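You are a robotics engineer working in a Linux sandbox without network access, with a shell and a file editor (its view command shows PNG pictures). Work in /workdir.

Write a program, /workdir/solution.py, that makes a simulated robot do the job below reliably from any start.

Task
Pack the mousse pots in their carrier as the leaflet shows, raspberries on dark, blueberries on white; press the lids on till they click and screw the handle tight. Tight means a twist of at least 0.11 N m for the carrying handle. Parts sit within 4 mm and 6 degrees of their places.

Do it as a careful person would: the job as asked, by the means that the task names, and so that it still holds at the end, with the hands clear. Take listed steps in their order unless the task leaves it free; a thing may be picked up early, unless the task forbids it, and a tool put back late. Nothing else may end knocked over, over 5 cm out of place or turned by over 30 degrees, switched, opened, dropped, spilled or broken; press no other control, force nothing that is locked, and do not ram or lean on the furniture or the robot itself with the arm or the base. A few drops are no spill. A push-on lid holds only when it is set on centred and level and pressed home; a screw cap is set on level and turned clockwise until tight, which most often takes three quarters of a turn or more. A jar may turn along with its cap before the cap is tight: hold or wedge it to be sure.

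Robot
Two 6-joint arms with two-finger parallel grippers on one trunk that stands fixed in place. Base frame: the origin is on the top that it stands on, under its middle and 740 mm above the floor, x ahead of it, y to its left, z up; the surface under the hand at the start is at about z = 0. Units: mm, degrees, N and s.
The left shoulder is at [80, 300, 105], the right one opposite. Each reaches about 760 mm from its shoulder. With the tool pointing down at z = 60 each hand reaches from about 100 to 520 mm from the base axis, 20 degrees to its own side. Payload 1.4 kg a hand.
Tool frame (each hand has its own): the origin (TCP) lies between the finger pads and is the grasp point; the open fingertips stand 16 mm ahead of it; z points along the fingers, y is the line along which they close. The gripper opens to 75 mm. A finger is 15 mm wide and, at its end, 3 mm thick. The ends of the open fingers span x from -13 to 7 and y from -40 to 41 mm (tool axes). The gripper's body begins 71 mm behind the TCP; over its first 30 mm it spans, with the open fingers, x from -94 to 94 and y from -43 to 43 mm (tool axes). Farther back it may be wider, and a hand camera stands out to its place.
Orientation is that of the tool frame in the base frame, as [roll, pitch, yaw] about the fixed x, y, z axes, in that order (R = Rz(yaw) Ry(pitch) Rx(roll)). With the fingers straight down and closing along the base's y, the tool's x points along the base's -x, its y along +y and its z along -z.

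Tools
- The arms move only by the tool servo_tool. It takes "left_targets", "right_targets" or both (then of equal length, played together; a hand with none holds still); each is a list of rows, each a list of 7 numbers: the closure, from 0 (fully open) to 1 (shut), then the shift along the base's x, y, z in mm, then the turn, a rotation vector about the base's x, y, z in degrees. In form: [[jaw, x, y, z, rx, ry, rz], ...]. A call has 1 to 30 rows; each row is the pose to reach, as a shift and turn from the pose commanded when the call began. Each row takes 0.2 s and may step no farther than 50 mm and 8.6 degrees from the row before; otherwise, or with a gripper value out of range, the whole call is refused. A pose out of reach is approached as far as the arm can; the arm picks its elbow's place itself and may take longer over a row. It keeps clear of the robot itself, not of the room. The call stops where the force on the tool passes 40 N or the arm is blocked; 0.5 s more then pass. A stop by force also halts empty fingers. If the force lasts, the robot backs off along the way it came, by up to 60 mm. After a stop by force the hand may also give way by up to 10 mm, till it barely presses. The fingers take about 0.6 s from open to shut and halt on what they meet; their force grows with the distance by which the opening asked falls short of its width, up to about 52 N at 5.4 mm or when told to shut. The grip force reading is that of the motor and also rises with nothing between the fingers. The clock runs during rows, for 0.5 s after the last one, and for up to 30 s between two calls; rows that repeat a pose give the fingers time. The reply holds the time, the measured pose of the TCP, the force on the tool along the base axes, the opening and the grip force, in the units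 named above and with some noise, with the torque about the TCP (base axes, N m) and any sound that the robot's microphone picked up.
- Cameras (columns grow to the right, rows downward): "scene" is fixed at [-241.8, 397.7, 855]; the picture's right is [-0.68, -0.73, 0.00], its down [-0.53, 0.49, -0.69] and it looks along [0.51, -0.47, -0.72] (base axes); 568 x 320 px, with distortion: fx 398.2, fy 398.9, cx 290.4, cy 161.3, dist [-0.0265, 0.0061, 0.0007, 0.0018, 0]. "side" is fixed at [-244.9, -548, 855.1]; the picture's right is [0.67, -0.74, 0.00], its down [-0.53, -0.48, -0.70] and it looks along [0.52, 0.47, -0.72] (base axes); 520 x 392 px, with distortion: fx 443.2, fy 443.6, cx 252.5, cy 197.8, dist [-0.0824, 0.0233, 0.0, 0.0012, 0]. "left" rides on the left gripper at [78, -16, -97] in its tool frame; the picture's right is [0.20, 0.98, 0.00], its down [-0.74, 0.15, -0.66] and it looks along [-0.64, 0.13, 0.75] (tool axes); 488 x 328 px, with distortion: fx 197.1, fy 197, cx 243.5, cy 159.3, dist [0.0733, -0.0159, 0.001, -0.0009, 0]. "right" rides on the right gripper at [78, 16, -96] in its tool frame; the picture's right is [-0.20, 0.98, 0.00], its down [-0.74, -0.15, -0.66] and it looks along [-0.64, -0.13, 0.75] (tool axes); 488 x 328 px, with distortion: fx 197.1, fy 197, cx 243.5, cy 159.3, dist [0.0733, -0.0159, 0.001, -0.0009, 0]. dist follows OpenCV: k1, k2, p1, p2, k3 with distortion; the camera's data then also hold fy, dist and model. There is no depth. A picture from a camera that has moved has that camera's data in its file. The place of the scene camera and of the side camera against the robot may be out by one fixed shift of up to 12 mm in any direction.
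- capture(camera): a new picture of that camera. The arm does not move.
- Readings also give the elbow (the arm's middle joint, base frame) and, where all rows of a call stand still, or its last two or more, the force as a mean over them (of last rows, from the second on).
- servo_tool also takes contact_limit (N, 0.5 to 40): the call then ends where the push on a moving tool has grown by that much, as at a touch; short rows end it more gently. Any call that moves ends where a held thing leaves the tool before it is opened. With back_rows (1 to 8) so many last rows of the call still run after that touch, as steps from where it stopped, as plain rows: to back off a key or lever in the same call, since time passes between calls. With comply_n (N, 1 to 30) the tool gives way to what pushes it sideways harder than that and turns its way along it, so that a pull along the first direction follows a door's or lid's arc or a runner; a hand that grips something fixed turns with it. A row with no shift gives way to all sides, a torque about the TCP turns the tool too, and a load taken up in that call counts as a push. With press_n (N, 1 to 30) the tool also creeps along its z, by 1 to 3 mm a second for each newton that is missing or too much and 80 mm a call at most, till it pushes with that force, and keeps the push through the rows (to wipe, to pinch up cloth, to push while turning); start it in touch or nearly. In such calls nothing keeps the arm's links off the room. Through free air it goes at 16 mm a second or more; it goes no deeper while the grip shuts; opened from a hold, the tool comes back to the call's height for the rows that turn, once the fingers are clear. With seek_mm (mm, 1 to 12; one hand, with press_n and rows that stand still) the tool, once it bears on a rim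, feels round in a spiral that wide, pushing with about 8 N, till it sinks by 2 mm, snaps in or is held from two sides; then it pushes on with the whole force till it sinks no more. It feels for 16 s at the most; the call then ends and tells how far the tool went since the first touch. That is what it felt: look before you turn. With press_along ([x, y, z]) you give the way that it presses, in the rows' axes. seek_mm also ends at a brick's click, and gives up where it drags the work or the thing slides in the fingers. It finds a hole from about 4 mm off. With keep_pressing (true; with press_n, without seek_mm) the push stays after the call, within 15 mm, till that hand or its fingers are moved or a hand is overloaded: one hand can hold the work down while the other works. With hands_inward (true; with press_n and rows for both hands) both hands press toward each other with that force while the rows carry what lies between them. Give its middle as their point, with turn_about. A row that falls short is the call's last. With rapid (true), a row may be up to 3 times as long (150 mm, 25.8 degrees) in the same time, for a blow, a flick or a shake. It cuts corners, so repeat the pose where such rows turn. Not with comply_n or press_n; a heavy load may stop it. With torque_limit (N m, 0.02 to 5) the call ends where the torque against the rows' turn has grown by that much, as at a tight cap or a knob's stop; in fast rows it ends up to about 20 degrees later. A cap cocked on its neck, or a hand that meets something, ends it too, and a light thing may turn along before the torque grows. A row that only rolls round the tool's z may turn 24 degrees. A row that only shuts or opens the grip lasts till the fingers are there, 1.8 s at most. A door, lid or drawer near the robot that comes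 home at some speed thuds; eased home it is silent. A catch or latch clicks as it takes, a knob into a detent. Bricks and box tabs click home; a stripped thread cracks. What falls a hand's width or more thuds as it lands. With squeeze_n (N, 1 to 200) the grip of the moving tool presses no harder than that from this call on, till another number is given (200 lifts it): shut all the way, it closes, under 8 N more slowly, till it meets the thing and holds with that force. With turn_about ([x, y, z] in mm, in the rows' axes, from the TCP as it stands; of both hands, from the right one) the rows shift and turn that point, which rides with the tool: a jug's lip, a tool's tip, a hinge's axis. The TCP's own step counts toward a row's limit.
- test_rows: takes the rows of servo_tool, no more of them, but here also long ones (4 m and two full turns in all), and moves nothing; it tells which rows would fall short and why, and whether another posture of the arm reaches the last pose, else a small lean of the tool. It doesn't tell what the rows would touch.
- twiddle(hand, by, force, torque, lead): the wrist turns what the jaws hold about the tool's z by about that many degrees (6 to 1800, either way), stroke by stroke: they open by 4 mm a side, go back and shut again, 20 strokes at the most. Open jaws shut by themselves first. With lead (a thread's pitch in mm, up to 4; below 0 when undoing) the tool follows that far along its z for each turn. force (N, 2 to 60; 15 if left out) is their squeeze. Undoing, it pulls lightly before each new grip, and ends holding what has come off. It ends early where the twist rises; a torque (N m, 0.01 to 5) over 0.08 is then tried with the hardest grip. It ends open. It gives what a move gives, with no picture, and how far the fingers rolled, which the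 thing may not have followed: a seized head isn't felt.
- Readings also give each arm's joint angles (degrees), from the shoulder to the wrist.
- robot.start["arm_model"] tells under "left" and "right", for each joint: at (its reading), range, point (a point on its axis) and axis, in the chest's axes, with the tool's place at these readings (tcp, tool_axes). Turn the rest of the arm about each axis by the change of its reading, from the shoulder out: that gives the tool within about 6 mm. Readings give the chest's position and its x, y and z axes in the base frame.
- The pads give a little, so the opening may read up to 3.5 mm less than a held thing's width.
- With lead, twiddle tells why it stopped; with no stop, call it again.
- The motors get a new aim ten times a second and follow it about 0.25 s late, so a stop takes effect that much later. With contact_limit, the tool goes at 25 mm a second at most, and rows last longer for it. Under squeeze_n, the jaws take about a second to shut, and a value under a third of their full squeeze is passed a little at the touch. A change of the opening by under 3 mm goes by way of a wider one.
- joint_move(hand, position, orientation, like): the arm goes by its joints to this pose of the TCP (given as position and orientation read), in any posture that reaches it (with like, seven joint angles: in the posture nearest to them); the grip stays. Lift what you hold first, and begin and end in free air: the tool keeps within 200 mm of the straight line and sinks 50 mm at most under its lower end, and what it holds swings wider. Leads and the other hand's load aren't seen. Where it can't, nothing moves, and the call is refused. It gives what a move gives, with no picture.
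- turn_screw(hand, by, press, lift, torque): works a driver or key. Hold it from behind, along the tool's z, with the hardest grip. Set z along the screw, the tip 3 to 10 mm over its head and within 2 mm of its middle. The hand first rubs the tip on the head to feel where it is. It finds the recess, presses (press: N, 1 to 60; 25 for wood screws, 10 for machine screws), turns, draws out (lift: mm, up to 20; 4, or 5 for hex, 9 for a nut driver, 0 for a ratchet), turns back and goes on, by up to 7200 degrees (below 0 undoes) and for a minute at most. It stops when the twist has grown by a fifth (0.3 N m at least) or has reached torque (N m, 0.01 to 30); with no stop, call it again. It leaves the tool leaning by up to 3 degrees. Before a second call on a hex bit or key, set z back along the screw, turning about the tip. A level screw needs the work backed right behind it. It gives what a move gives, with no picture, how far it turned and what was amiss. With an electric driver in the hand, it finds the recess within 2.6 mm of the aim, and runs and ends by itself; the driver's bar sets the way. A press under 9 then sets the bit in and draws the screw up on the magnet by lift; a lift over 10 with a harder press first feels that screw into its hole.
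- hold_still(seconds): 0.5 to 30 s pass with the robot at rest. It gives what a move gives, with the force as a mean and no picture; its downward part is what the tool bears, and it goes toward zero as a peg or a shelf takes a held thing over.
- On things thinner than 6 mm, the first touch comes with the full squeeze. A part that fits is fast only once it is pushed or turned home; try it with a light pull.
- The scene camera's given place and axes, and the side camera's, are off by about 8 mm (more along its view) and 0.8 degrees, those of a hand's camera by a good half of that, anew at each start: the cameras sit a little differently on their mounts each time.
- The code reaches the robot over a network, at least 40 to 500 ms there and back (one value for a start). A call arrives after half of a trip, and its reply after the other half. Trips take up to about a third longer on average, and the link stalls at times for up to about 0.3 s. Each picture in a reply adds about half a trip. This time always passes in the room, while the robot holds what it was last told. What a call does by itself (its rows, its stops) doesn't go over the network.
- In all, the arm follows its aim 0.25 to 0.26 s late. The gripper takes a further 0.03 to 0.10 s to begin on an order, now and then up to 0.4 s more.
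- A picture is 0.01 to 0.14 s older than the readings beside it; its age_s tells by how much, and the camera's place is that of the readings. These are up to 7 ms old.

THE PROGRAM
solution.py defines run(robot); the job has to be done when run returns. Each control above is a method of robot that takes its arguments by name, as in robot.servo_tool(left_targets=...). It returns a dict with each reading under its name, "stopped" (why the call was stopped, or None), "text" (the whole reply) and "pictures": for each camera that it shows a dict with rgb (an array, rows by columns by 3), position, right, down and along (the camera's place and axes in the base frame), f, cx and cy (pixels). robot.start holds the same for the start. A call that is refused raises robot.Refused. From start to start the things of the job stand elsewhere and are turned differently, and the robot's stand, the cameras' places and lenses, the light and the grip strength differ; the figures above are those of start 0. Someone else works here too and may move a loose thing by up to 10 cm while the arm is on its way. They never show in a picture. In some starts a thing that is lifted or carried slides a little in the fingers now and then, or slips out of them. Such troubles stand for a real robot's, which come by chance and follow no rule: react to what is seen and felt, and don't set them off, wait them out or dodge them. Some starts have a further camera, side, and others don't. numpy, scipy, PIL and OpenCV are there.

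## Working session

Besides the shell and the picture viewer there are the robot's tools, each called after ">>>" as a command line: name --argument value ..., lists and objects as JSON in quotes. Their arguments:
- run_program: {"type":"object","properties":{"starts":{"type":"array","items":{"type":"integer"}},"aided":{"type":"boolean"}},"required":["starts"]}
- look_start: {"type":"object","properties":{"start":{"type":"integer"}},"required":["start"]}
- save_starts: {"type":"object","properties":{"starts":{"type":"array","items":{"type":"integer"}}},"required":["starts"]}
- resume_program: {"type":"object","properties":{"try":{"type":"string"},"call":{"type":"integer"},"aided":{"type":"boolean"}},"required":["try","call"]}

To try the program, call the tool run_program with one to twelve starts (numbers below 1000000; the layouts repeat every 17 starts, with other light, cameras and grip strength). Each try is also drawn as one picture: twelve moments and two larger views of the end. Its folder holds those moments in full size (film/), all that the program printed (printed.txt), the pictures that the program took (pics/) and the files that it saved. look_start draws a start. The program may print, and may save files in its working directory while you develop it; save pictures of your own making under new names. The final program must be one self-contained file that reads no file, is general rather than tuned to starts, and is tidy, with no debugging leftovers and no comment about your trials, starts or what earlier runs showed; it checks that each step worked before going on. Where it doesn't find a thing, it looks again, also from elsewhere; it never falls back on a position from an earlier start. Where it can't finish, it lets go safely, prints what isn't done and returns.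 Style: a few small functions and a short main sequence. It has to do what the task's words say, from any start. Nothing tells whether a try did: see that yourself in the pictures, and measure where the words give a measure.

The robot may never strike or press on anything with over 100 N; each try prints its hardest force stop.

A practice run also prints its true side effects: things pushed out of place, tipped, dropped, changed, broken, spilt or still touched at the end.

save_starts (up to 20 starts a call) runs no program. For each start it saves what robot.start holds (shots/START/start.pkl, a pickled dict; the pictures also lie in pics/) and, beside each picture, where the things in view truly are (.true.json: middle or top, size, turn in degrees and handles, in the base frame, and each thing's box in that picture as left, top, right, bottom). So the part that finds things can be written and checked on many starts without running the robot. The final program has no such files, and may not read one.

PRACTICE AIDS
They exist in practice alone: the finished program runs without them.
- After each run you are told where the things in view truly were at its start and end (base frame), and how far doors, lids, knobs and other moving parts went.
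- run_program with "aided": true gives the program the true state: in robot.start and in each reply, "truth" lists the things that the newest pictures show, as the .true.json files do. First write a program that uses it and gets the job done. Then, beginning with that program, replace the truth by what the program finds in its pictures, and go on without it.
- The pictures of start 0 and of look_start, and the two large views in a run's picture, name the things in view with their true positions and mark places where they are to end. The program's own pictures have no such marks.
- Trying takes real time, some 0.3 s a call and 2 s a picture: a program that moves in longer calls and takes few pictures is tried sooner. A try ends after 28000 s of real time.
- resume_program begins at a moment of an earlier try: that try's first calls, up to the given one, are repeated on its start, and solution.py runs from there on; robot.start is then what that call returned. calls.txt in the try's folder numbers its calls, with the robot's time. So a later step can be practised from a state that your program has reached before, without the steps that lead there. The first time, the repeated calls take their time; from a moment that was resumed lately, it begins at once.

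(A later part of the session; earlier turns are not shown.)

```bash
cd /workdir && cat n/c_arm.py n/g_cal.py
```

```text
# ---------------------------------------------------------------- arms

FRICTION = np.array([0.17, 0.55, 0.4, 0.25, 0.28, 0.3])  # how far each joint trails its aim
# The readings' errors, their mean and spread: joint zeros, sag of two joints, the tool's and the base's pose.
ERROR_MEAN = {hand: np.r_[np.zeros(6), 0.45, 0.25, -0.1, -0.27 * side, 0, 0.18 * side, -0.3, 0, -0.7, 0, 0, 0, -0.7, 0]
              for hand, side in SIDE.items()}
ERROR_SPREAD = np.r_[0.3, 0.3, 0.4, 2.5, 2.5, 2.5, 0.3, 0.4, 0.4, 0.3, 0.5, 0.2, 0.2, 0.2, 1, 1.3, 1, 0.2, 0.4, 0.3]
FINGERTIP = (0, 0, 16)
PARKED = np.array([0, -20, 50, 30, 0, 0.0])
ALOFT = np.array([0, -10, 85, 65, 0, 0.0])
CLEAR_HEIGHT = 150  # nothing that stands loose on the table is as high
HOVER = 45


class Trouble(Exception):
    """A step did not work."""


def hand_balls(hand, opening):
    """Centres and radii of balls that cover the fingers, the gripper's body, the camera and the wrist."""
    edges = [[(6, 2.5, 14, 0), (5, 6, -14, 3), (3, 19, -49, 6), (3, 19, -66, 6)],
             [(-6, 2.5, 13.5, 0), (-22, 4, -8, 3), (-37, 6, -29, 6), (-68, 12, -68, 12)]]
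    finger = np.vstack([(0, 2.5, 16, 0), *(np.linspace(a, b, 4, False) for edge in edges for a, b in zip(edge, edge[1:]))])
    body = [*product((-84, 0), range(-88, 89, 22), [-74], [14]), *product([-44], (-66, 0, 66), [-100], [40])]
    rest = [(78, -16 * SIDE[hand], -97, 28), (40, 0, -105, 22), (-44, 0, -125, 45), (-44, 0, -170, 50)]
    balls = np.vstack([(finger + (0, opening / 2, 0, 0)) * (1, side, 1, 1) for side in (1, -1)] + [body, rest])
    return balls[:, :3], balls[:, 3]


def lifted(T, height=HOVER):
    """A tool pose moved upward, along the faces of the fingers."""
    up = (0, 0, 1) - T[2, 1] * T[:3, 1]
    return shift(*up * height / norm(up)) @ T


class Arm:
    """One arm with its camera, moved in true poses: its readings are corrected by `errors`."""

    def __init__(self, robot, hand):
        self.robot, self.hand, self.snaps = robot, hand, 0
        self.read(robot.start)
        self.home = self.aim = self.q
        self.opening, self.barred = 75, []
        self.held = self.in_hand = self.origin = None
        self.scene = self.other = self.board_hue = None
        self.mount = inv(forward(hand, self.q)) @ camera_pose(robot.start["pictures"][hand])
        self.set_errors(0)

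    def read(self, reply):
        T = shift(*reply[self.hand + "_position"])
        T[:3, :3] = Rotation.from_euler("xyz", reply[self.hand + "_orientation"], degrees=True).as_matrix()
        self.q = inverse(self.hand, T)
        self.width = reply[self.hand + "_grip_width"]
        self.snaps += "snap" in reply.get("heard", "")
        self.reply = reply

    def set_errors(self, scaled):
        self.errors = e = ERROR_MEAN[self.hand] + scaled * ERROR_SPREAD
        read, bent = (forward(self.hand, q)[:3, 3] for q in (self.home, self.home + self.bend(self.home)))
        self.tool_error = from_vector(e[8:14])
        self.base_error = shift(*read) @ from_vector(e[14:]) @ shift(*-bent)

    def bend(self, q):
        s = np.sin(link_angles(q))
        return self.errors[:6] + [0, self.errors[6] * (s @ (1, 0.5, 0.15)), 0, self.errors[7] * s[2], 0, 0]

    def pose_at(self, q):
        return self.base_error @ forward(self.hand, q + self.bend(q)) @ self.tool_error

    def joints_for(self, T):
        q = inverse(self.hand, inv(self.base_error) @ T @ inv(self.tool_error))
        return q - self.bend(q - self.errors[:6])

    @property
    def pose(self):
        return self.pose_at(self.q)

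    @property
    def span(self):
        return max(self.width, self.opening)

    def rows(self, aims):
        start = forward(self.hand, self.aim)
        poses = [forward(self.hand, q) for q in aims]
        jaw = 1 - self.opening / 75
        return np.array([[jaw, *(T - start)[:3, 3], *to_vector(T @ inv(start))[3:]] for T in poses])

    def command(self, aims, **options):
        """Sends joint aims as they are; tells whether all of them were played."""
        steps = np.diff(self.rows([self.aim, aims[0]]), axis=0)[0]
        aims = [*between([self.aim, aims[0]], 1 + int(max(norm(steps[1:4]) / 45, norm(steps[4:]) / 8))), *aims[1:]]
        for i in range(0, len(aims), 30):
            part = aims[i:i + 30]
            self.read(self.robot.servo_tool(**{self.hand + "_targets": self.rows(part).tolist()}, **options))
            if self.held:
                self.check_hold()
            if self.reply["stopped"] or "out of reach" in self.reply["text"]:
                self.aim = self.q
                return False
            self.aim = part[-1]
        return True

    def check_hold(self):
        thing = self.held
        if self.width < 0.6 * KINDS[thing.kind].width:
            self.aim, self.held, thing.score = self.q, None, 0
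            raise Trouble(f"the {thing.kind} slipped out of the fingers")
        thing.pose = self.pose @ self.in_hand

    def follow(self, path, **options):
        """Goes through joint angles, each joint aiming ahead by what its friction holds it back."""
        if min(map(margin, path)) < -2:
            raise Trouble(f"a pose is beyond the {self.hand} arm's reach")
        lead = np.clip(self.aim - self.q, -1.2 * FRICTION, 1.2 * FRICTION)
        self.aim, aims = self.q + lead, []
        for before, q in zip([self.q, *path], path):
            lead = np.clip(lead + 2 * (q - before), -FRICTION, FRICTION)
            aims.append(q + lead)
        return self.command(aims, **options)

    def line(self, T, step=30, **options):
        """Goes straight to a pose, by at most step mm a row."""
        start = self.pose
        way = to_vector(inv(start) @ T)
        n = math.ceil(1.6 * max(norm(way[:3]) / step, norm(way[3:]) / 7) + 1e-6)
        return self.follow([self.joints_for(start @ from_vector(way * t)) for t in ease(n)], **options)

    def swing(self, q):
        """Goes to joint angles with all joints turning evenly."""
        poses = [forward(self.hand, stop) for stop in np.linspace(self.q, q, 11)]
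        steps = np.array([to_vector(inv(a) @ b) for a, b in zip(poses, poses[1:])])
        n = math.ceil(16 * max(norm(steps[:, :3], axis=1).max() / 42, norm(steps[:, 3:], axis=1).max() / 7) + 1e-6)
        self.follow([self.q + (q - self.q) * t for t in ease(n)])
        if norm((self.pose - self.pose_at(q))[:3, 3]) > 25:
            raise Trouble(f"the {self.hand} arm was held up on its way")

    def raised(self, T):
        """The pose above T that is clear of everything, leaned outward as far as the reach demands."""
        low = apply(T, FINGERTIP)
        if self.held:
            low[2] = min(low[2], bottom(self.held.kind, T @ self.in_hand))
        up = shift(z=max(0, CLEAR_HEIGHT - low[2], CLEAR_HEIGHT + 25 - T[2, 3]))
        out = shift(*low) @ turn(z=heading(low - shoulder(self.hand)))
        for lean in range(0, 75, 2):
            high = up @ out @ turn(y=-lean) @ inv(out) @ T
            if margin(self.joints_for(high)) > 2:
                return high
        return T

    def gaps(self, poses, opening, without=None):
        """For each pose, how far each ball of the hand stays from everything."""
        centres, radii = hand_balls(self.hand, opening)
        return self.scene.clearance(np.array([apply(T, centres) for T in poses]), without) - radii

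    def route(self, T, *beyond):
        """The stops on a clear way to T, if it leads on beyond: straight if short, else over all, away from the wall."""
        up, over, end, *beyond = map(self.joints_for, (self.raised(self.pose), self.raised(T), T, *beyond))
        inward = np.eye(6)[0] * -SIDE[self.hand]
        routes = [[up, over, end], *([up, up + swerve * inward, over + swerve * inward, over, end] for swerve in (15, 30))]
        routes.append([up, (up + over) / 2 * abs(inward) + ALOFT, over, end])
        if self.scene:
            routes = [[end]] * (not self.held and bool(norm((self.pose - T)[:2, 3]) < 120)) + routes
            gaps = [self.gaps(map(self.pose_at, between([self.q, *stops], 10)), self.span).min() for stops in routes]
            least = min(self.gaps([self.pose, T], self.span).min() - 3, 0)
            routes = [routes[i] for i in np.argsort(-np.minimum(gaps, 15), kind="stable") if gaps[i] > least]
        for stops in routes:
            rows = self.rows([*between([self.q, *stops], 25 // len(stops)), *beyond]).tolist()
            if "fall short" not in self.robot.test_rows(**{self.hand + "_targets": rows})["text"]:
                return stops

    def reaches(self, *poses, play=3):
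        """Whether the way through these poses is clear, with some play at its end."""
        end = self.joints_for(poses[-1])
        if any(abs(end - q).max() < 4 for q in self.barred):
            return False
        self.other.park()
        if self.route(*poses, *(shift(-play, side * play, -play) @ poses[-1] for side in (1, -1))):
            return True
        self.barred.append(end)
        return False

    def travel(self, T):
        stops = self.route(T)
        if not stops:
            raise Trouble(f"the {self.hand} arm finds no clear way")
        for stop in stops:
            if abs(stop - self.q).max() > 2:
                self.swing(stop)

    def park(self):
        if abs(self.q - PARKED).max() > 10:
            self.travel(self.pose_at(PARKED))

    def visit(self, T):
        self.other.park()
        self.travel(T)
        self.barred = []

    def error(self, T):
        """How far the TCP, or the foot of the held thing, is from where it would be at T."""
        return ((self.pose - T) @ (self.in_hand if self.held else np.eye(4)))[:3, 3]

    def settle(self, T):
        for _ in range(5):
            if not 0.7 < norm(self.error(T) * (1, 1, 0.7)) < 10:
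                break
            self.follow([self.joints_for(T)] * 2)

    def align(self, T):
        self.line(T, 15)
        self.settle(T)
        say(self, 'entry', T)  #D

    def feel(self, T, limit=8):
        """Creeps to a pose, or till something holds the hand up; gives how far above it the hand stays."""
        for _ in range(2):
            if self.line(T, 6, contact_limit=limit):
                break
        short = self.error(T)[2]
        if short > 4:
            self.command([self.q])
        return short

    def grip(self, opening, **options):
        self.opening = opening
        self.command([self.aim] * 3, **options)

    def look(self):
        self.read(self.robot.hold_still(seconds=0.5))
        picture = self.robot.capture(camera=self.hand)["pictures"][self.hand]
        view = View(picture, self.pose @ self.mount)
        view.arm, view.q = self, self.q
        view.free[212:] = 0
        view.hide(fingers(self.width), self.pose)
        if self.held:
            view.hide(SHAPES[self.held.kind], self.held.pose)
        return view


# ---------------------------------------------------------------- calibration

def look_from(arm, point, yaw, roll=0):
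    """A picture from high over a point, or from as near to it as the arm comes with ease."""
    away = (point - shoulder(arm.hand)) * (1, 1, 0)
    point = point + away * (np.clip(norm(away), 180, 470) / norm(away) - 1)
    arm.visit(arm.raised(tool(point, yaw) @ turn(x=roll)))
    return arm.look()


def survey(arm):
    side = SIDE[arm.hand]
    stops = (300, 240, 85), (330, 280, 10), (280, 280, -85), (240, 90, -130), (270, 90, 20)
    return [look_from(arm, np.array([x, y * side, 0]), yaw * side) for x, y, yaw in stops]


def calibrate_mount(arm):
    """Finds where the camera sits on the hand from the outline of the fingers."""
    arm.travel(tool(shoulder(arm.hand) + (300, 0, 225), 0, 60))
    view = arm.look()
    view.free[:250] = 1
    shape = fingers(75)
    guess = slide(view, shape, arm.pose, 20)
    arm.mount = inv(fit([view], shape, guess, (12, 12, 12, 7, 7, 7), guess, (12, 8, 5, 3, 2, 2))[0]) @ view.pose


def carrier_views(arm, carrier, views):
    """Looks at the carrier from several sides; gives the joint angles and its pose in the camera for each."""
    centre, sights = carrier[:3, 3], []
    toward = heading(centre - shoulder(arm.hand))
    for yaw, back, z, roll in ((-60, 40, 0, 0), (-30, 110, 0, 12), (0, 20, 210, -12), (0, 130, 0, 0), (30, 60, 200, 12), (60, 60, 0, 0)):
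        view = look_from(arm, apply(shift(*centre[:2]) @ turn(z=toward + yaw), (-back, 0, z)), toward + yaw, roll)
        shape = SHAPES["carrier"]
        seen, found = fit([view], shape, slide(view, shape, carrier, 24), (40, 40, 40, 10, 10, 10), None, (12, 8, 5, 3, 2, 2))
        print('cal', arm.hand, round(found, 2), to_vector(inv(carrier) @ seen).round(1))  #D
        if found > 0.55:
            sights.append((arm.q, inv(arm.pose) @ seen))
        views.append(view)
    return sights


def calibrate_arms(arms, sights, carrier):
    """Finds the errors of both arms' readings that make all their sights of the level carrier agree."""
    def placed(x):
        return carrier @ shift(x[0], x[1]) @ turn(z=x[2])

    def misfit(x):
        out, back = [x[3:]], inv(placed(x))
        for arm, errors in zip(arms, np.split(x[3:], 2)):
            arm.set_errors(errors)
            out += [to_vector(back @ arm.pose_at(q) @ T) / (0.6, 0.6, 0.6, 0.2, 0.2, 0.2) for q, T in sights[arm]]
        return np.concatenate(out)

    x = least_squares(misfit, np.zeros(3 + 2 * len(ERROR_SPREAD)), method="lm", ftol=1e-3).x
    r = misfit(x)  #D
    print('calib', x.round(1), r[40:].reshape(-1, 6).std(0).round(2))  #D
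    if min(map(len, sights.values())) < 4 or abs(misfit(x)).max() > 5:
        raise Trouble("the views of the carrier don't agree")
    return placed(x)


def get_bearings(arms):
    """Looks over the table with both hands, calibrates them on the carrier, and gives the scene."""
    views = []
    for arm in arms:
        arm.set_errors(0)
        arm.line(arm.raised(arm.pose), 15)
        calibrate_mount(arm)
    for arm in arms:
        views += survey(arm)
        arm.board_hue = board_hue([view for view in views if view.arm is arm])
    carrier = find_carrier(views)
    carrier = calibrate_arms(arms, {arm: carrier_views(arm, carrier, views) for arm in arms[::-1]}, carrier)
    for view in views:
        view.pose = view.arm.pose_at(view.q) @ view.arm.mount
    scene = arms[0].scene = arms[1].scene = Scene(views, carrier)
    return scene
```

```bash
cd /workdir && cat n/f_see.py n/h_plan.py
```

```text
# ---------------------------------------------------------------- finding things

CELL = 4
GRID = np.dstack(np.mgrid[60:660:CELL, -720:860:CELL]).astype(float)
# Redness, yellowness and brightness against the board's, and their spread.
HUES = {
    "board": ((0, 0, 0), (0.025, 0.04, 0.25)),
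    "table": ((0.07, 0.04, -0.25), (0.045, 0.06, 0.3)),
    "carrier": ((0.13, -0.04, -0.75), (0.05, 0.06, 0.3)),
    "dark pot": ((0.02, -0.18, -0.62), (0.05, 0.05, 0.3)),
    "white pot": ((-0.09, -0.09, 0.15), (0.03, 0.045, 0.3)),
    "lid": ((-0.11, -0.22, -0.05), (0.04, 0.05, 0.35)),
    "handle": ((0.24, 1.1, -0.5), (0.12, 0.4, 0.5)),
    "raspberry": ((0.69, -0.36, -0.9), (0.2, 0.12, 0.5)),
    "blueberry": ((-0.28, -0.73, -0.73), (0.1, 0.15, 0.5)),
    "robot": ((-0.17, -0.32, -1), (0.05, 0.07, 0.5)),
}
# middle: height of the spot that shows its hue; solid: rings (inner and outer radius, bottom, top);
# grip: height at which it is held, depth: how far ahead of the TCP; seat: its foot above the carrier's top.
# lip: how far above its seat it lands if it misses; push: how far beyond its seat the hand aims;
# doubt: by how much a fit must be better to believe that it has moved in the fingers.
Kind = namedtuple("Kind", "count middle solid grip depth width squeeze seat lip push doubt")
POT = Kind(2, 28, [(-27, 26.5, 0, 50), (19, 25, 50, 58)], 44, 0, 52, 30, -16, 14.5, 2, 0.1)
KINDS = {
    "dark pot": POT,
    "white pot": POT,
    "raspberry": Kind(2, 9.5, [(-11, 11, 0, 20)], 9.5, 10.5, 20.5, 6, 34, 8, -1, 0.1),
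    "blueberry": Kind(2, 8.5, [(-11, 10.5, 0, 17)], 8.5, 10.5, 20, 6, 34, 8, -1, 0.1),
    "lid": Kind(4, 16, [(-27, 27, 0, 32)], 8, 11, 52.5, 35, 34, 9.5, 18, 0.15),
    "handle": Kind(1, 8, [(-13, 13, 0, 15), (-5, 5, 15, 88), (-18, 18, 88, 114)], 102, 3, 34.5, 45, 4, 8, 2, -0.05),
}
SP = {}  #D
SURE = 0.4  # score from which a thing counts as seen
LEVEL = (15, 15, 0.3, 0.05, 0.05, 20)
UPRIGHT = (3, 3, 0.3, 0.05, 0.05, 0.05)
LEANING = (15, 15, 2, 4, 4, 30)


def grid_at(height):
    return np.dstack([GRID, 0 * GRID[..., 0] + height])


def blur(image, mm):
    return cv2.GaussianBlur(image, (0, 0), mm / CELL)


def board_hue(views):
    """The hue of the brighter half of what lies in front of the robot."""
    points = grid_at(BOARD_TOP)
    ahead = (abs(GRID - (350, 60)) < (140, 190)).all(-1)
    hues = np.vstack([view.hues(points)[ahead & (view.quality(points) > 0.2)] for view in views])
    return np.median(hues[hues[:, 2] > np.median(hues[:, 2])], axis=0) - (0, 0, 0.1)


def likeness(views, height):
    """For each hue, a map from above of how far the views agree on it at this height."""
    means, spreads = np.array(list(HUES.values()), np.float32).transpose(1, 0, 2)
    points = grid_at(height)
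    votes = np.zeros((*GRID.shape[:2], len(HUES)))
    for view in views:
        quality = view.quality(points)
        seen = quality > 0.05
        off = ((view.hues(points)[seen] - view.arm.board_hue)[:, None] - means) / spreads
        odds = (1 + (off**2).sum(-1) / 6) ** -4.5 / spreads.prod(1) ** 0.5
        votes[seen] += odds * (quality[seen] / odds.sum(1))[:, None]
    return dict(zip(HUES, np.moveaxis(votes, -1, 0) / (votes.sum(-1) + 0.03)))


def find_slab(like, half, yaws, top):
    """The pose of the rectangle that stands out most in a map."""
    span = np.arange(-(max(half) // CELL + 20), max(half) // CELL + 21) * CELL
    best = []
    for yaw in yaws:
        out = (abs(np.dstack(np.meshgrid(span, span, indexing="ij")) @ turn(z=yaw)[:2, :2]) - half).max(-1)
        inside, rim = (out < 0) & (out > -50), (out > 0) & (out < 30)
        match = cv2.filter2D(like, -1, inside / inside.sum() - rim / rim.sum(), borderType=cv2.BORDER_CONSTANT)
        best.append((match.max(), yaw, *GRID.reshape(-1, 2)[match.argmax()]))
    _, yaw, x, y = max(best)
    return shift(x, y, top) @ turn(z=yaw)


def find_carrier(views):
    like = likeness(views, CARRIER_TOP)
    return find_slab(like["carrier"] + 0.7 * like["dark pot"], (88, 88), range(0, 90, 5), CARRIER_TOP)


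def find_board(views):
    like = likeness(views, BOARD_TOP)
    guess = find_slab(like["board"] + like["white pot"], (160, 370), range(-20, 21, 2), BOARD_TOP)
    return fit(views, SHAPES["board"], guess, LEVEL)[0]


def along_grain(views, carrier):
    """The carrier's pose with x along its grain."""
    flat = np.dstack(np.mgrid[-80:81:2, -80:81:2])
    points = apply(carrier, np.dstack([flat, 0 * flat[..., 0]]))
    bare = (norm(abs(flat) - 49, axis=-1) > 33) & (norm(flat, axis=-1) > 22)
    streaks = np.hstack([abs(np.array(np.gradient(blur(view.hues(points)[..., 2], 5))))[:, bare & (view.quality(points) > 0.3)]
                         for view in views])
    along_x, along_y = np.median(streaks, axis=1)
    return carrier @ turn(z=90 * (along_x > along_y))


def open_room(views):
    """A map of the distance to all that is large and not the table: wall, leaflet, unseen places."""
    like = likeness(views, 0)
    _, patches = cv2.connectedComponents(np.uint8(blur(like["board"] + like["table"] + like["carrier"], 4) > 0.4))
    other = np.pad(np.uint8(patches != np.bincount(patches[patches > 0]).argmax()), 41, "edge")
    large = cv2.morphologyEx(other, cv2.MORPH_OPEN, np.ones((41, 41)))[41:-41, 41:-41]
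    large[:42] = large[42]  # the strip along the robot is partly hidden by it
    large[(abs(GRID) < (470, 415)).all(-1)] = 0  # the arms themselves stood here
    return CELL * (cv2.distanceTransform(1 - large, cv2.DIST_L2, 5) - cv2.distanceTransform(large, cv2.DIST_L2, 5))


def nearest_views(views, point, within=600):
    merit = [view.quality(point).item() / norm(view.pose[:3, 3] - point) for view in views]
    return [views[i] for i in np.argsort(merit)[::-1][:4] if merit[i] > 0.15 / within]


def bottom(kind, T):
    return min(apply(T, points)[:, 2].min() for points, _ in SHAPES[kind])


def resting(kind, xy, level, tip, yaw=0):
    """The pose of a thing tipped toward the heading yaw, with its middle over xy and its lowest point on a level."""
    T = shift(*xy) @ turn(z=yaw) @ turn(y=tip) @ shift(z=-KINDS[kind].middle)
    return shift(z=level - bottom(kind, T)) @ T


def recognise(views, kind, xy, levels):
    """Tries a kind of thing in the ways it can rest near xy; gives the best pose and its score."""
    def attempt(level, tip, yaw):
        T, score = fit(views, SHAPES[kind], resting(kind, xy, level, tip, yaw), LEANING if tip == 22 else LEVEL)
        return T, score - 0.05 * (tip > 0) - 0.1 * (tip == 22 and (len(levels) == 1 or tilt(T) < 12))

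    views = nearest_views(views, np.r_[xy, levels[0] + KINDS[kind].middle])
    ways = [(0, 0)]
    if "berry" not in kind:
        ways += [*product([22], range(0, 360, 60)), *product([88], range(0, 360, 30))]
    if kind in ("lid", "handle"):
        ways += [(180, 0)]
    return max((attempt(level, *way) for level in levels for way in ways), key=lambda result: result[1])


def parts_at(shape, xy):
    return [part for part in shape if norm(part[0].mean(0)[:2] - xy) < 5]


def box_distance(excess):
    return norm(np.maximum(excess, 0), axis=-1) + np.minimum(excess.max(-1), 0)


def ring_distance(points, rings):
    r, z = norm(points[..., :2], axis=-1), points[..., 2]
    return np.min([box_distance(np.stack([np.maximum(r0 - r, r - r1), np.maximum(z0 - z, z - z1)], -1))
                   for r0, r1, z0, z1 in rings], axis=0)


class Thing:
    """A part; `seat` is its pose in the carrier once it is packed."""

    def __init__(self, kind):
        self.kind, self.pose, self.score, self.seat = kind, shift(350, 0, -500), 0, None

    @property
    def middle(self):
        return apply(self.pose, (0, 0, KINDS[self.kind].middle))

    def distance(self, points):
        return ring_distance(apply(inv(self.pose), points), KINDS[self.kind].solid)


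class Scene:
    """Where everything is."""

    def __init__(self, views, carrier):
        self.carrier, self.board, self.room = along_grain(views, carrier), find_board(views), open_room(views)
        self.things = [Thing(kind) for kind in KINDS for _ in range(KINDS[kind].count)]
        self.update(views)

    def move_carrier(self, T):
        self.carrier = shift(*T[:2, 3], CARRIER_TOP) @ turn(z=heading(T[:, 0]))
        for thing in self.things:
            if thing.seat is not None:
                thing.pose = self.carrier @ thing.seat

    def carrier_shape(self):
        """The carrier with what is packed in it."""
        slab, *wells = SHAPES["carrier"]
        parts = [(apply(thing.seat, points), colour) for thing in self.things if thing.seat is not None
                 for points, colour in SHAPES[thing.kind]]
        return [slab, *SHAPES["stud"], *parts, *(well for well, xy in zip(wells, WELLS) if not parts_at(parts, xy))]

    def ground(self, xy):
        """The height of what a thing would rest on."""
        points = np.concatenate([xy, 0 * xy[..., :1]], -1)
        on_board, on_carrier = (abs(apply(inv(T), points)[..., :2]) for T in (self.board, self.carrier))
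        height = np.select([norm(on_carrier - 49, axis=-1) < 25, on_carrier.max(-1) < 88, (on_board < (160, 370)).all(-1)],
                           [CARRIER_TOP + POT.seat, CARRIER_TOP, BOARD_TOP])
        for thing in self.things:
            if thing.seat is not None and "pot" in thing.kind:
                height[norm(xy - thing.pose[:2, 3], axis=-1) < 26] = CARRIER_TOP + KINDS["lid"].seat
        return height

    def levels(self, kind, xy):
        return np.unique(self.ground(lathe((1, 0), (KINDS[kind].solid[0][1] + 8, 0), centre=xy)[:, :2]))

    def clearance(self, points, without=None):
        """The distance of points from the table and all that stands on it; the leaflet leans back."""
        cells = (points[..., :2] - points[..., 2:] * (0.4, 0) - GRID[0, 0]) / CELL
        by_base = np.concatenate([points[..., :1] - 60, abs(points[..., 1:2]) - 300, points[..., 2:]], -1)
        return np.min([points[..., 2], sample(self.room, cells[..., ::-1]) - 5,
                       box_distance(abs(apply(inv(self.board), points) + (0, 0, 15)) - (161, 371, 15)),
                       box_distance(abs(apply(inv(self.carrier), points) + (0, 0, 39)) - (89, 89, 39)),
                       box_distance(abs(by_base) - (40, 100, 20)), ring_distance(by_base, [(-45, 45, 0, 130)]),
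                       ring_distance(points, [(-30, 30, 0, 900)]),
                       *(thing.distance(points) for thing in self.things if thing is not without)], axis=0)

    def sightings(self, views, kind, known):
        """Fits a kind of thing to the spots of its hue that no known thing explains."""
        size = KINDS[kind].solid[0][1]
        hues = likeness(views, self.ground(GRID) + KINDS[kind].middle)
        like = hues[kind] + 0.6 * hues["carrier"] * (kind == "dark pot")
        spots = blur(like, size / 2.5) - 0.6 * blur(like, size * 1.3)
        peaks = (spots == cv2.dilate(spots, np.ones((9, 9)))) & (spots > 0.06) & (self.room > size - 5) & (GRID[..., 0] > 85 + 30 * (abs(abs(GRID[..., 1]) - 300) < 110))
        places = [xy for xy in GRID[peaks][np.argsort(-spots[peaks])]
                  if all(norm(xy - thing.middle[:2]) > size for thing in known if thing.kind == kind)]
        for xy in places[:KINDS[kind].count + 5]:
            r = recognise(views, kind, xy, self.levels(kind, xy)); SP[r[1]] = spots[(GRID == xy).all(-1)][0]  #D
            yield (*r, kind)

    def update(self, views):
        """Checks the loose things against new views, and looks in them for those that are not where they were."""
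        for thing in self.things:
            near = nearest_views(views, thing.middle, 100)
            if near and thing.seat is None and thing.score > SURE:
                thing.score = fit(near, SHAPES[thing.kind], thing.pose, LEANING, reaches=(4, 2, 2))[1]
        known = [thing for thing in self.things if thing.score > SURE]
        kinds = [kind for kind in KINDS if any(thing.kind == kind and thing not in known for thing in self.things)]
        found = [sighting for kind in kinds for sighting in self.sightings(views, kind, known)]
        self.found = found  #D
        for pose, score, kind in sorted(found, key=lambda sighting: -sighting[1]):
            middle = apply(pose, (0, 0, KINDS[kind].middle))
            lost = [thing for thing in self.things if thing.kind == kind and thing not in known]
            if lost and score > SURE and middle[0] < 650 and all(thing.distance(middle) > 0.7 * KINDS[kind].middle
                                             for thing in known if kind != "lid" or "berry" not in thing.kind):
                thing = min(lost, key=lambda thing: norm(middle - thing.middle))
                thing.pose, thing.score = pose, score
                known.append(thing)


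# ---------------------------------------------------------------- planning

# grasp: the tool in the thing's frame; goal: the thing's new pose; final: whether that is its seat.
Move = namedtuple("Move", "arm thing grasp opening goal final")
DICE = np.random.default_rng(0)
SPINS = np.array([turn(z=yaw) for yaw in range(0, 360, 10)])
LET_GO = 1.22  # opening, in widths of the held thing; any wider and the fingers would wedge in a pot's mouth


def efforts(arm, poses, opening, without=None, rise=HOVER, graze=0):
    """How awkward each pose is for a hand; infinite where it is out of reach or hemmed in."""
    costs = np.full(len(poses), np.inf)
    for i, T in enumerate(poses):
        if T[2, 2] < -0.3 and abs(T[2, 1]) < 0.5:
            q = arm.joints_for(T)
            slack = min(margin(q), margin(arm.joints_for(lifted(T, rise))))
            if slack > 2:
                slant = 10 * (1 + T[2, :3] @ (0.26, 0, 0.97))
                costs[i] = 2 / slack + slant + (q[4] / 45) ** 2 + (q[5] / 75) ** 2 + (45 / q[2]) ** 4
    within = np.flatnonzero(costs < np.inf)
    if len(within):
        gaps = arm.gaps([poses[i] for i in within], opening, without) + graze
        costs[within] += np.where(gaps.min(1) > 0, 0.3 * np.exp(-abs(gaps) / 6).sum(1), np.inf)
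    return costs


def cheapest(costs, n):
    return [i for i in np.argsort(costs)[:n] if costs[i] < np.inf]


def look_at(arms, point, height, before=()):
    """A list of one view of a point, with the TCP at a height and from another side than those before, or of none."""
    poses, costs = [], []
    for yaw, lean, aside in product(range(0, 360, 15), (-20, -10, 0, 10, 20, 30, 45), (0, 1)):
        T = tool((0, 0, height), yaw, lean)
        eye, ray = apply(T, (78, 0, -97)), (T @ turn(y=lean / 8 - 22 + 7 * aside))[:3, 2]
        sight = ray * (point[2] - eye[2]) / ray[2]
        poses.append(shift(*(point - sight - eye)) @ T)
        again = sum(5 * np.exp(-(norm(point - sight - view.pose[:3, 3]) / 70) ** 2) for view in before)
        costs.append(again + norm(sight) / 60 + aside)
    costs = np.concatenate([efforts(arm, poses, 75, rise=0) + costs + (abs(arm.q - PARKED).max() < 10) for arm in arms])
    for i in cheapest(costs, 100):
        arm, T = arms[i // len(poses)], poses[i % len(poses)]
        if arm.reaches(T):
            arm.opening = 75
            arm.visit(T)
            return [arm.look()]
    return []


def free_spots(scene):
    """The roomiest level spot of each part of the board, with its distance from all things."""
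    points = apply(scene.board, np.dstack([*np.mgrid[-125:126:14, -335:336:12], np.zeros((18, 56))]))
    room = np.minimum(box_distance(abs(apply(inv(scene.carrier), points)[..., :2]) - 88), 100)
    for thing in scene.things:
        room = np.minimum(room, thing.distance(points))
    parts = [np.s_[i:i + 9, j:j + 8] for i in (0, 9) for j in range(0, 56, 8)]
    return [(points[part].reshape(-1, 3)[room[part].argmax()], room[part].max()) for part in parts if room[part].max() > 50]


def goals(scene, thing, seat):
    """Where a thing may go, as (place, attitude, penalty): its seat, or a free spot to be gripped anew from."""
    yield scene.carrier @ seat, np.eye(4), 0
    tips = {"handle": [0], "lid": [0, 12, 24, 90], "dark pot": [0, 12, 24, 88], "white pot": [0, 12, 24, 88]}
    nearer = shoulder("left" if scene.carrier[1, 3] > 0 else "right")
    for (point, room), tip in product(free_spots(scene), tips.get(thing.kind, range(0, 181, 12))):
        detour = max(norm(point - nearer) - 430, 0) / 30 + norm(point - thing.middle) / 300 + (100 - room) / 40
        for signed in {tip, -tip}:
            yield shift(*point), resting(thing.kind, (0, 0), 0, signed), 7 + detour + tip / 6


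def easiest_move(scene, arms, thing, seat, whim, room, inset):
    """The easiest way to grip a thing and set it down, with the fingers open by room more than its width."""
    kind, places, queue, puts = KINDS[thing.kind], list(goals(scene, thing, seat)), [], {}
    for a, lean in product(range(2), range(-180, 180, 5)):
        grasp = tool((0, 0, kind.grip), 0, lean) @ shift(inset, 0, -kind.depth - 0.6 * inset)
        poses = thing.pose @ SPINS @ grasp
        costs = efforts(arms[a], poses, kind.width + room, thing, graze=0.6 * inset) + poses[:, :3, 0] @ whim[a]
        queue += [(costs[i] + place[2], a, lean, p, i, -1, grasp) for i in cheapest(costs, 8) for p, place in enumerate(places)]
    heapq.heapify(queue)
    arms[0].barred, arms[1].barred = [], []
    while queue:
        cost, a, lean, p, i, j, grasp = heapq.heappop(queue)
        arm, (place, attitude, _) = arms[a], places[p]
        if j < 0:
            if (a, lean, p) not in puts:
                puts[a, lean, p] = efforts(arm, place @ SPINS @ attitude @ grasp, LET_GO * kind.width, thing)
            for j in cheapest(puts[a, lean, p], 8):
                heapq.heappush(queue, (cost + puts[a, lean, p][j], a, lean, p, i, j, grasp))
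            continue
        move = Move(arm, thing, SPINS[i] @ grasp, kind.width + room, place @ SPINS[j] @ attitude @ inv(SPINS[i]), p == 0)
        if all(arm.reaches(lifted(T @ move.grasp), T @ move.grasp, play=4 - inset / 2) for T in (thing.pose, move.goal)):
            print(f' plan {arm.hand} cost {cost:.1f} lean {lean} room {room} inset {inset} goal {move.goal[:3,3].round()} tip {tilt(attitude):.0f} n {len(puts)}', *[arm.joints_for(T @ move.grasp).round() for T in (thing.pose, move.goal)])  #D
            return move


def plan(scene, arms, thing, seat, failures):
    """A move for a thing: with a narrower or shallower grip where it is hemmed in, and another one after a failure."""
    whim = DICE.normal(0, 1.5 * failures, (2, 3))
    for room, inset in (22, 0), (14, 0), (8, 0), (14, 2), (8, 2), (12, 4), (8, 6):
        move = easiest_move(scene, arms, thing, seat, whim, room, inset)
        if move:
            return move
    raise Trouble(f"there is no way to grip the {thing.kind}")
```

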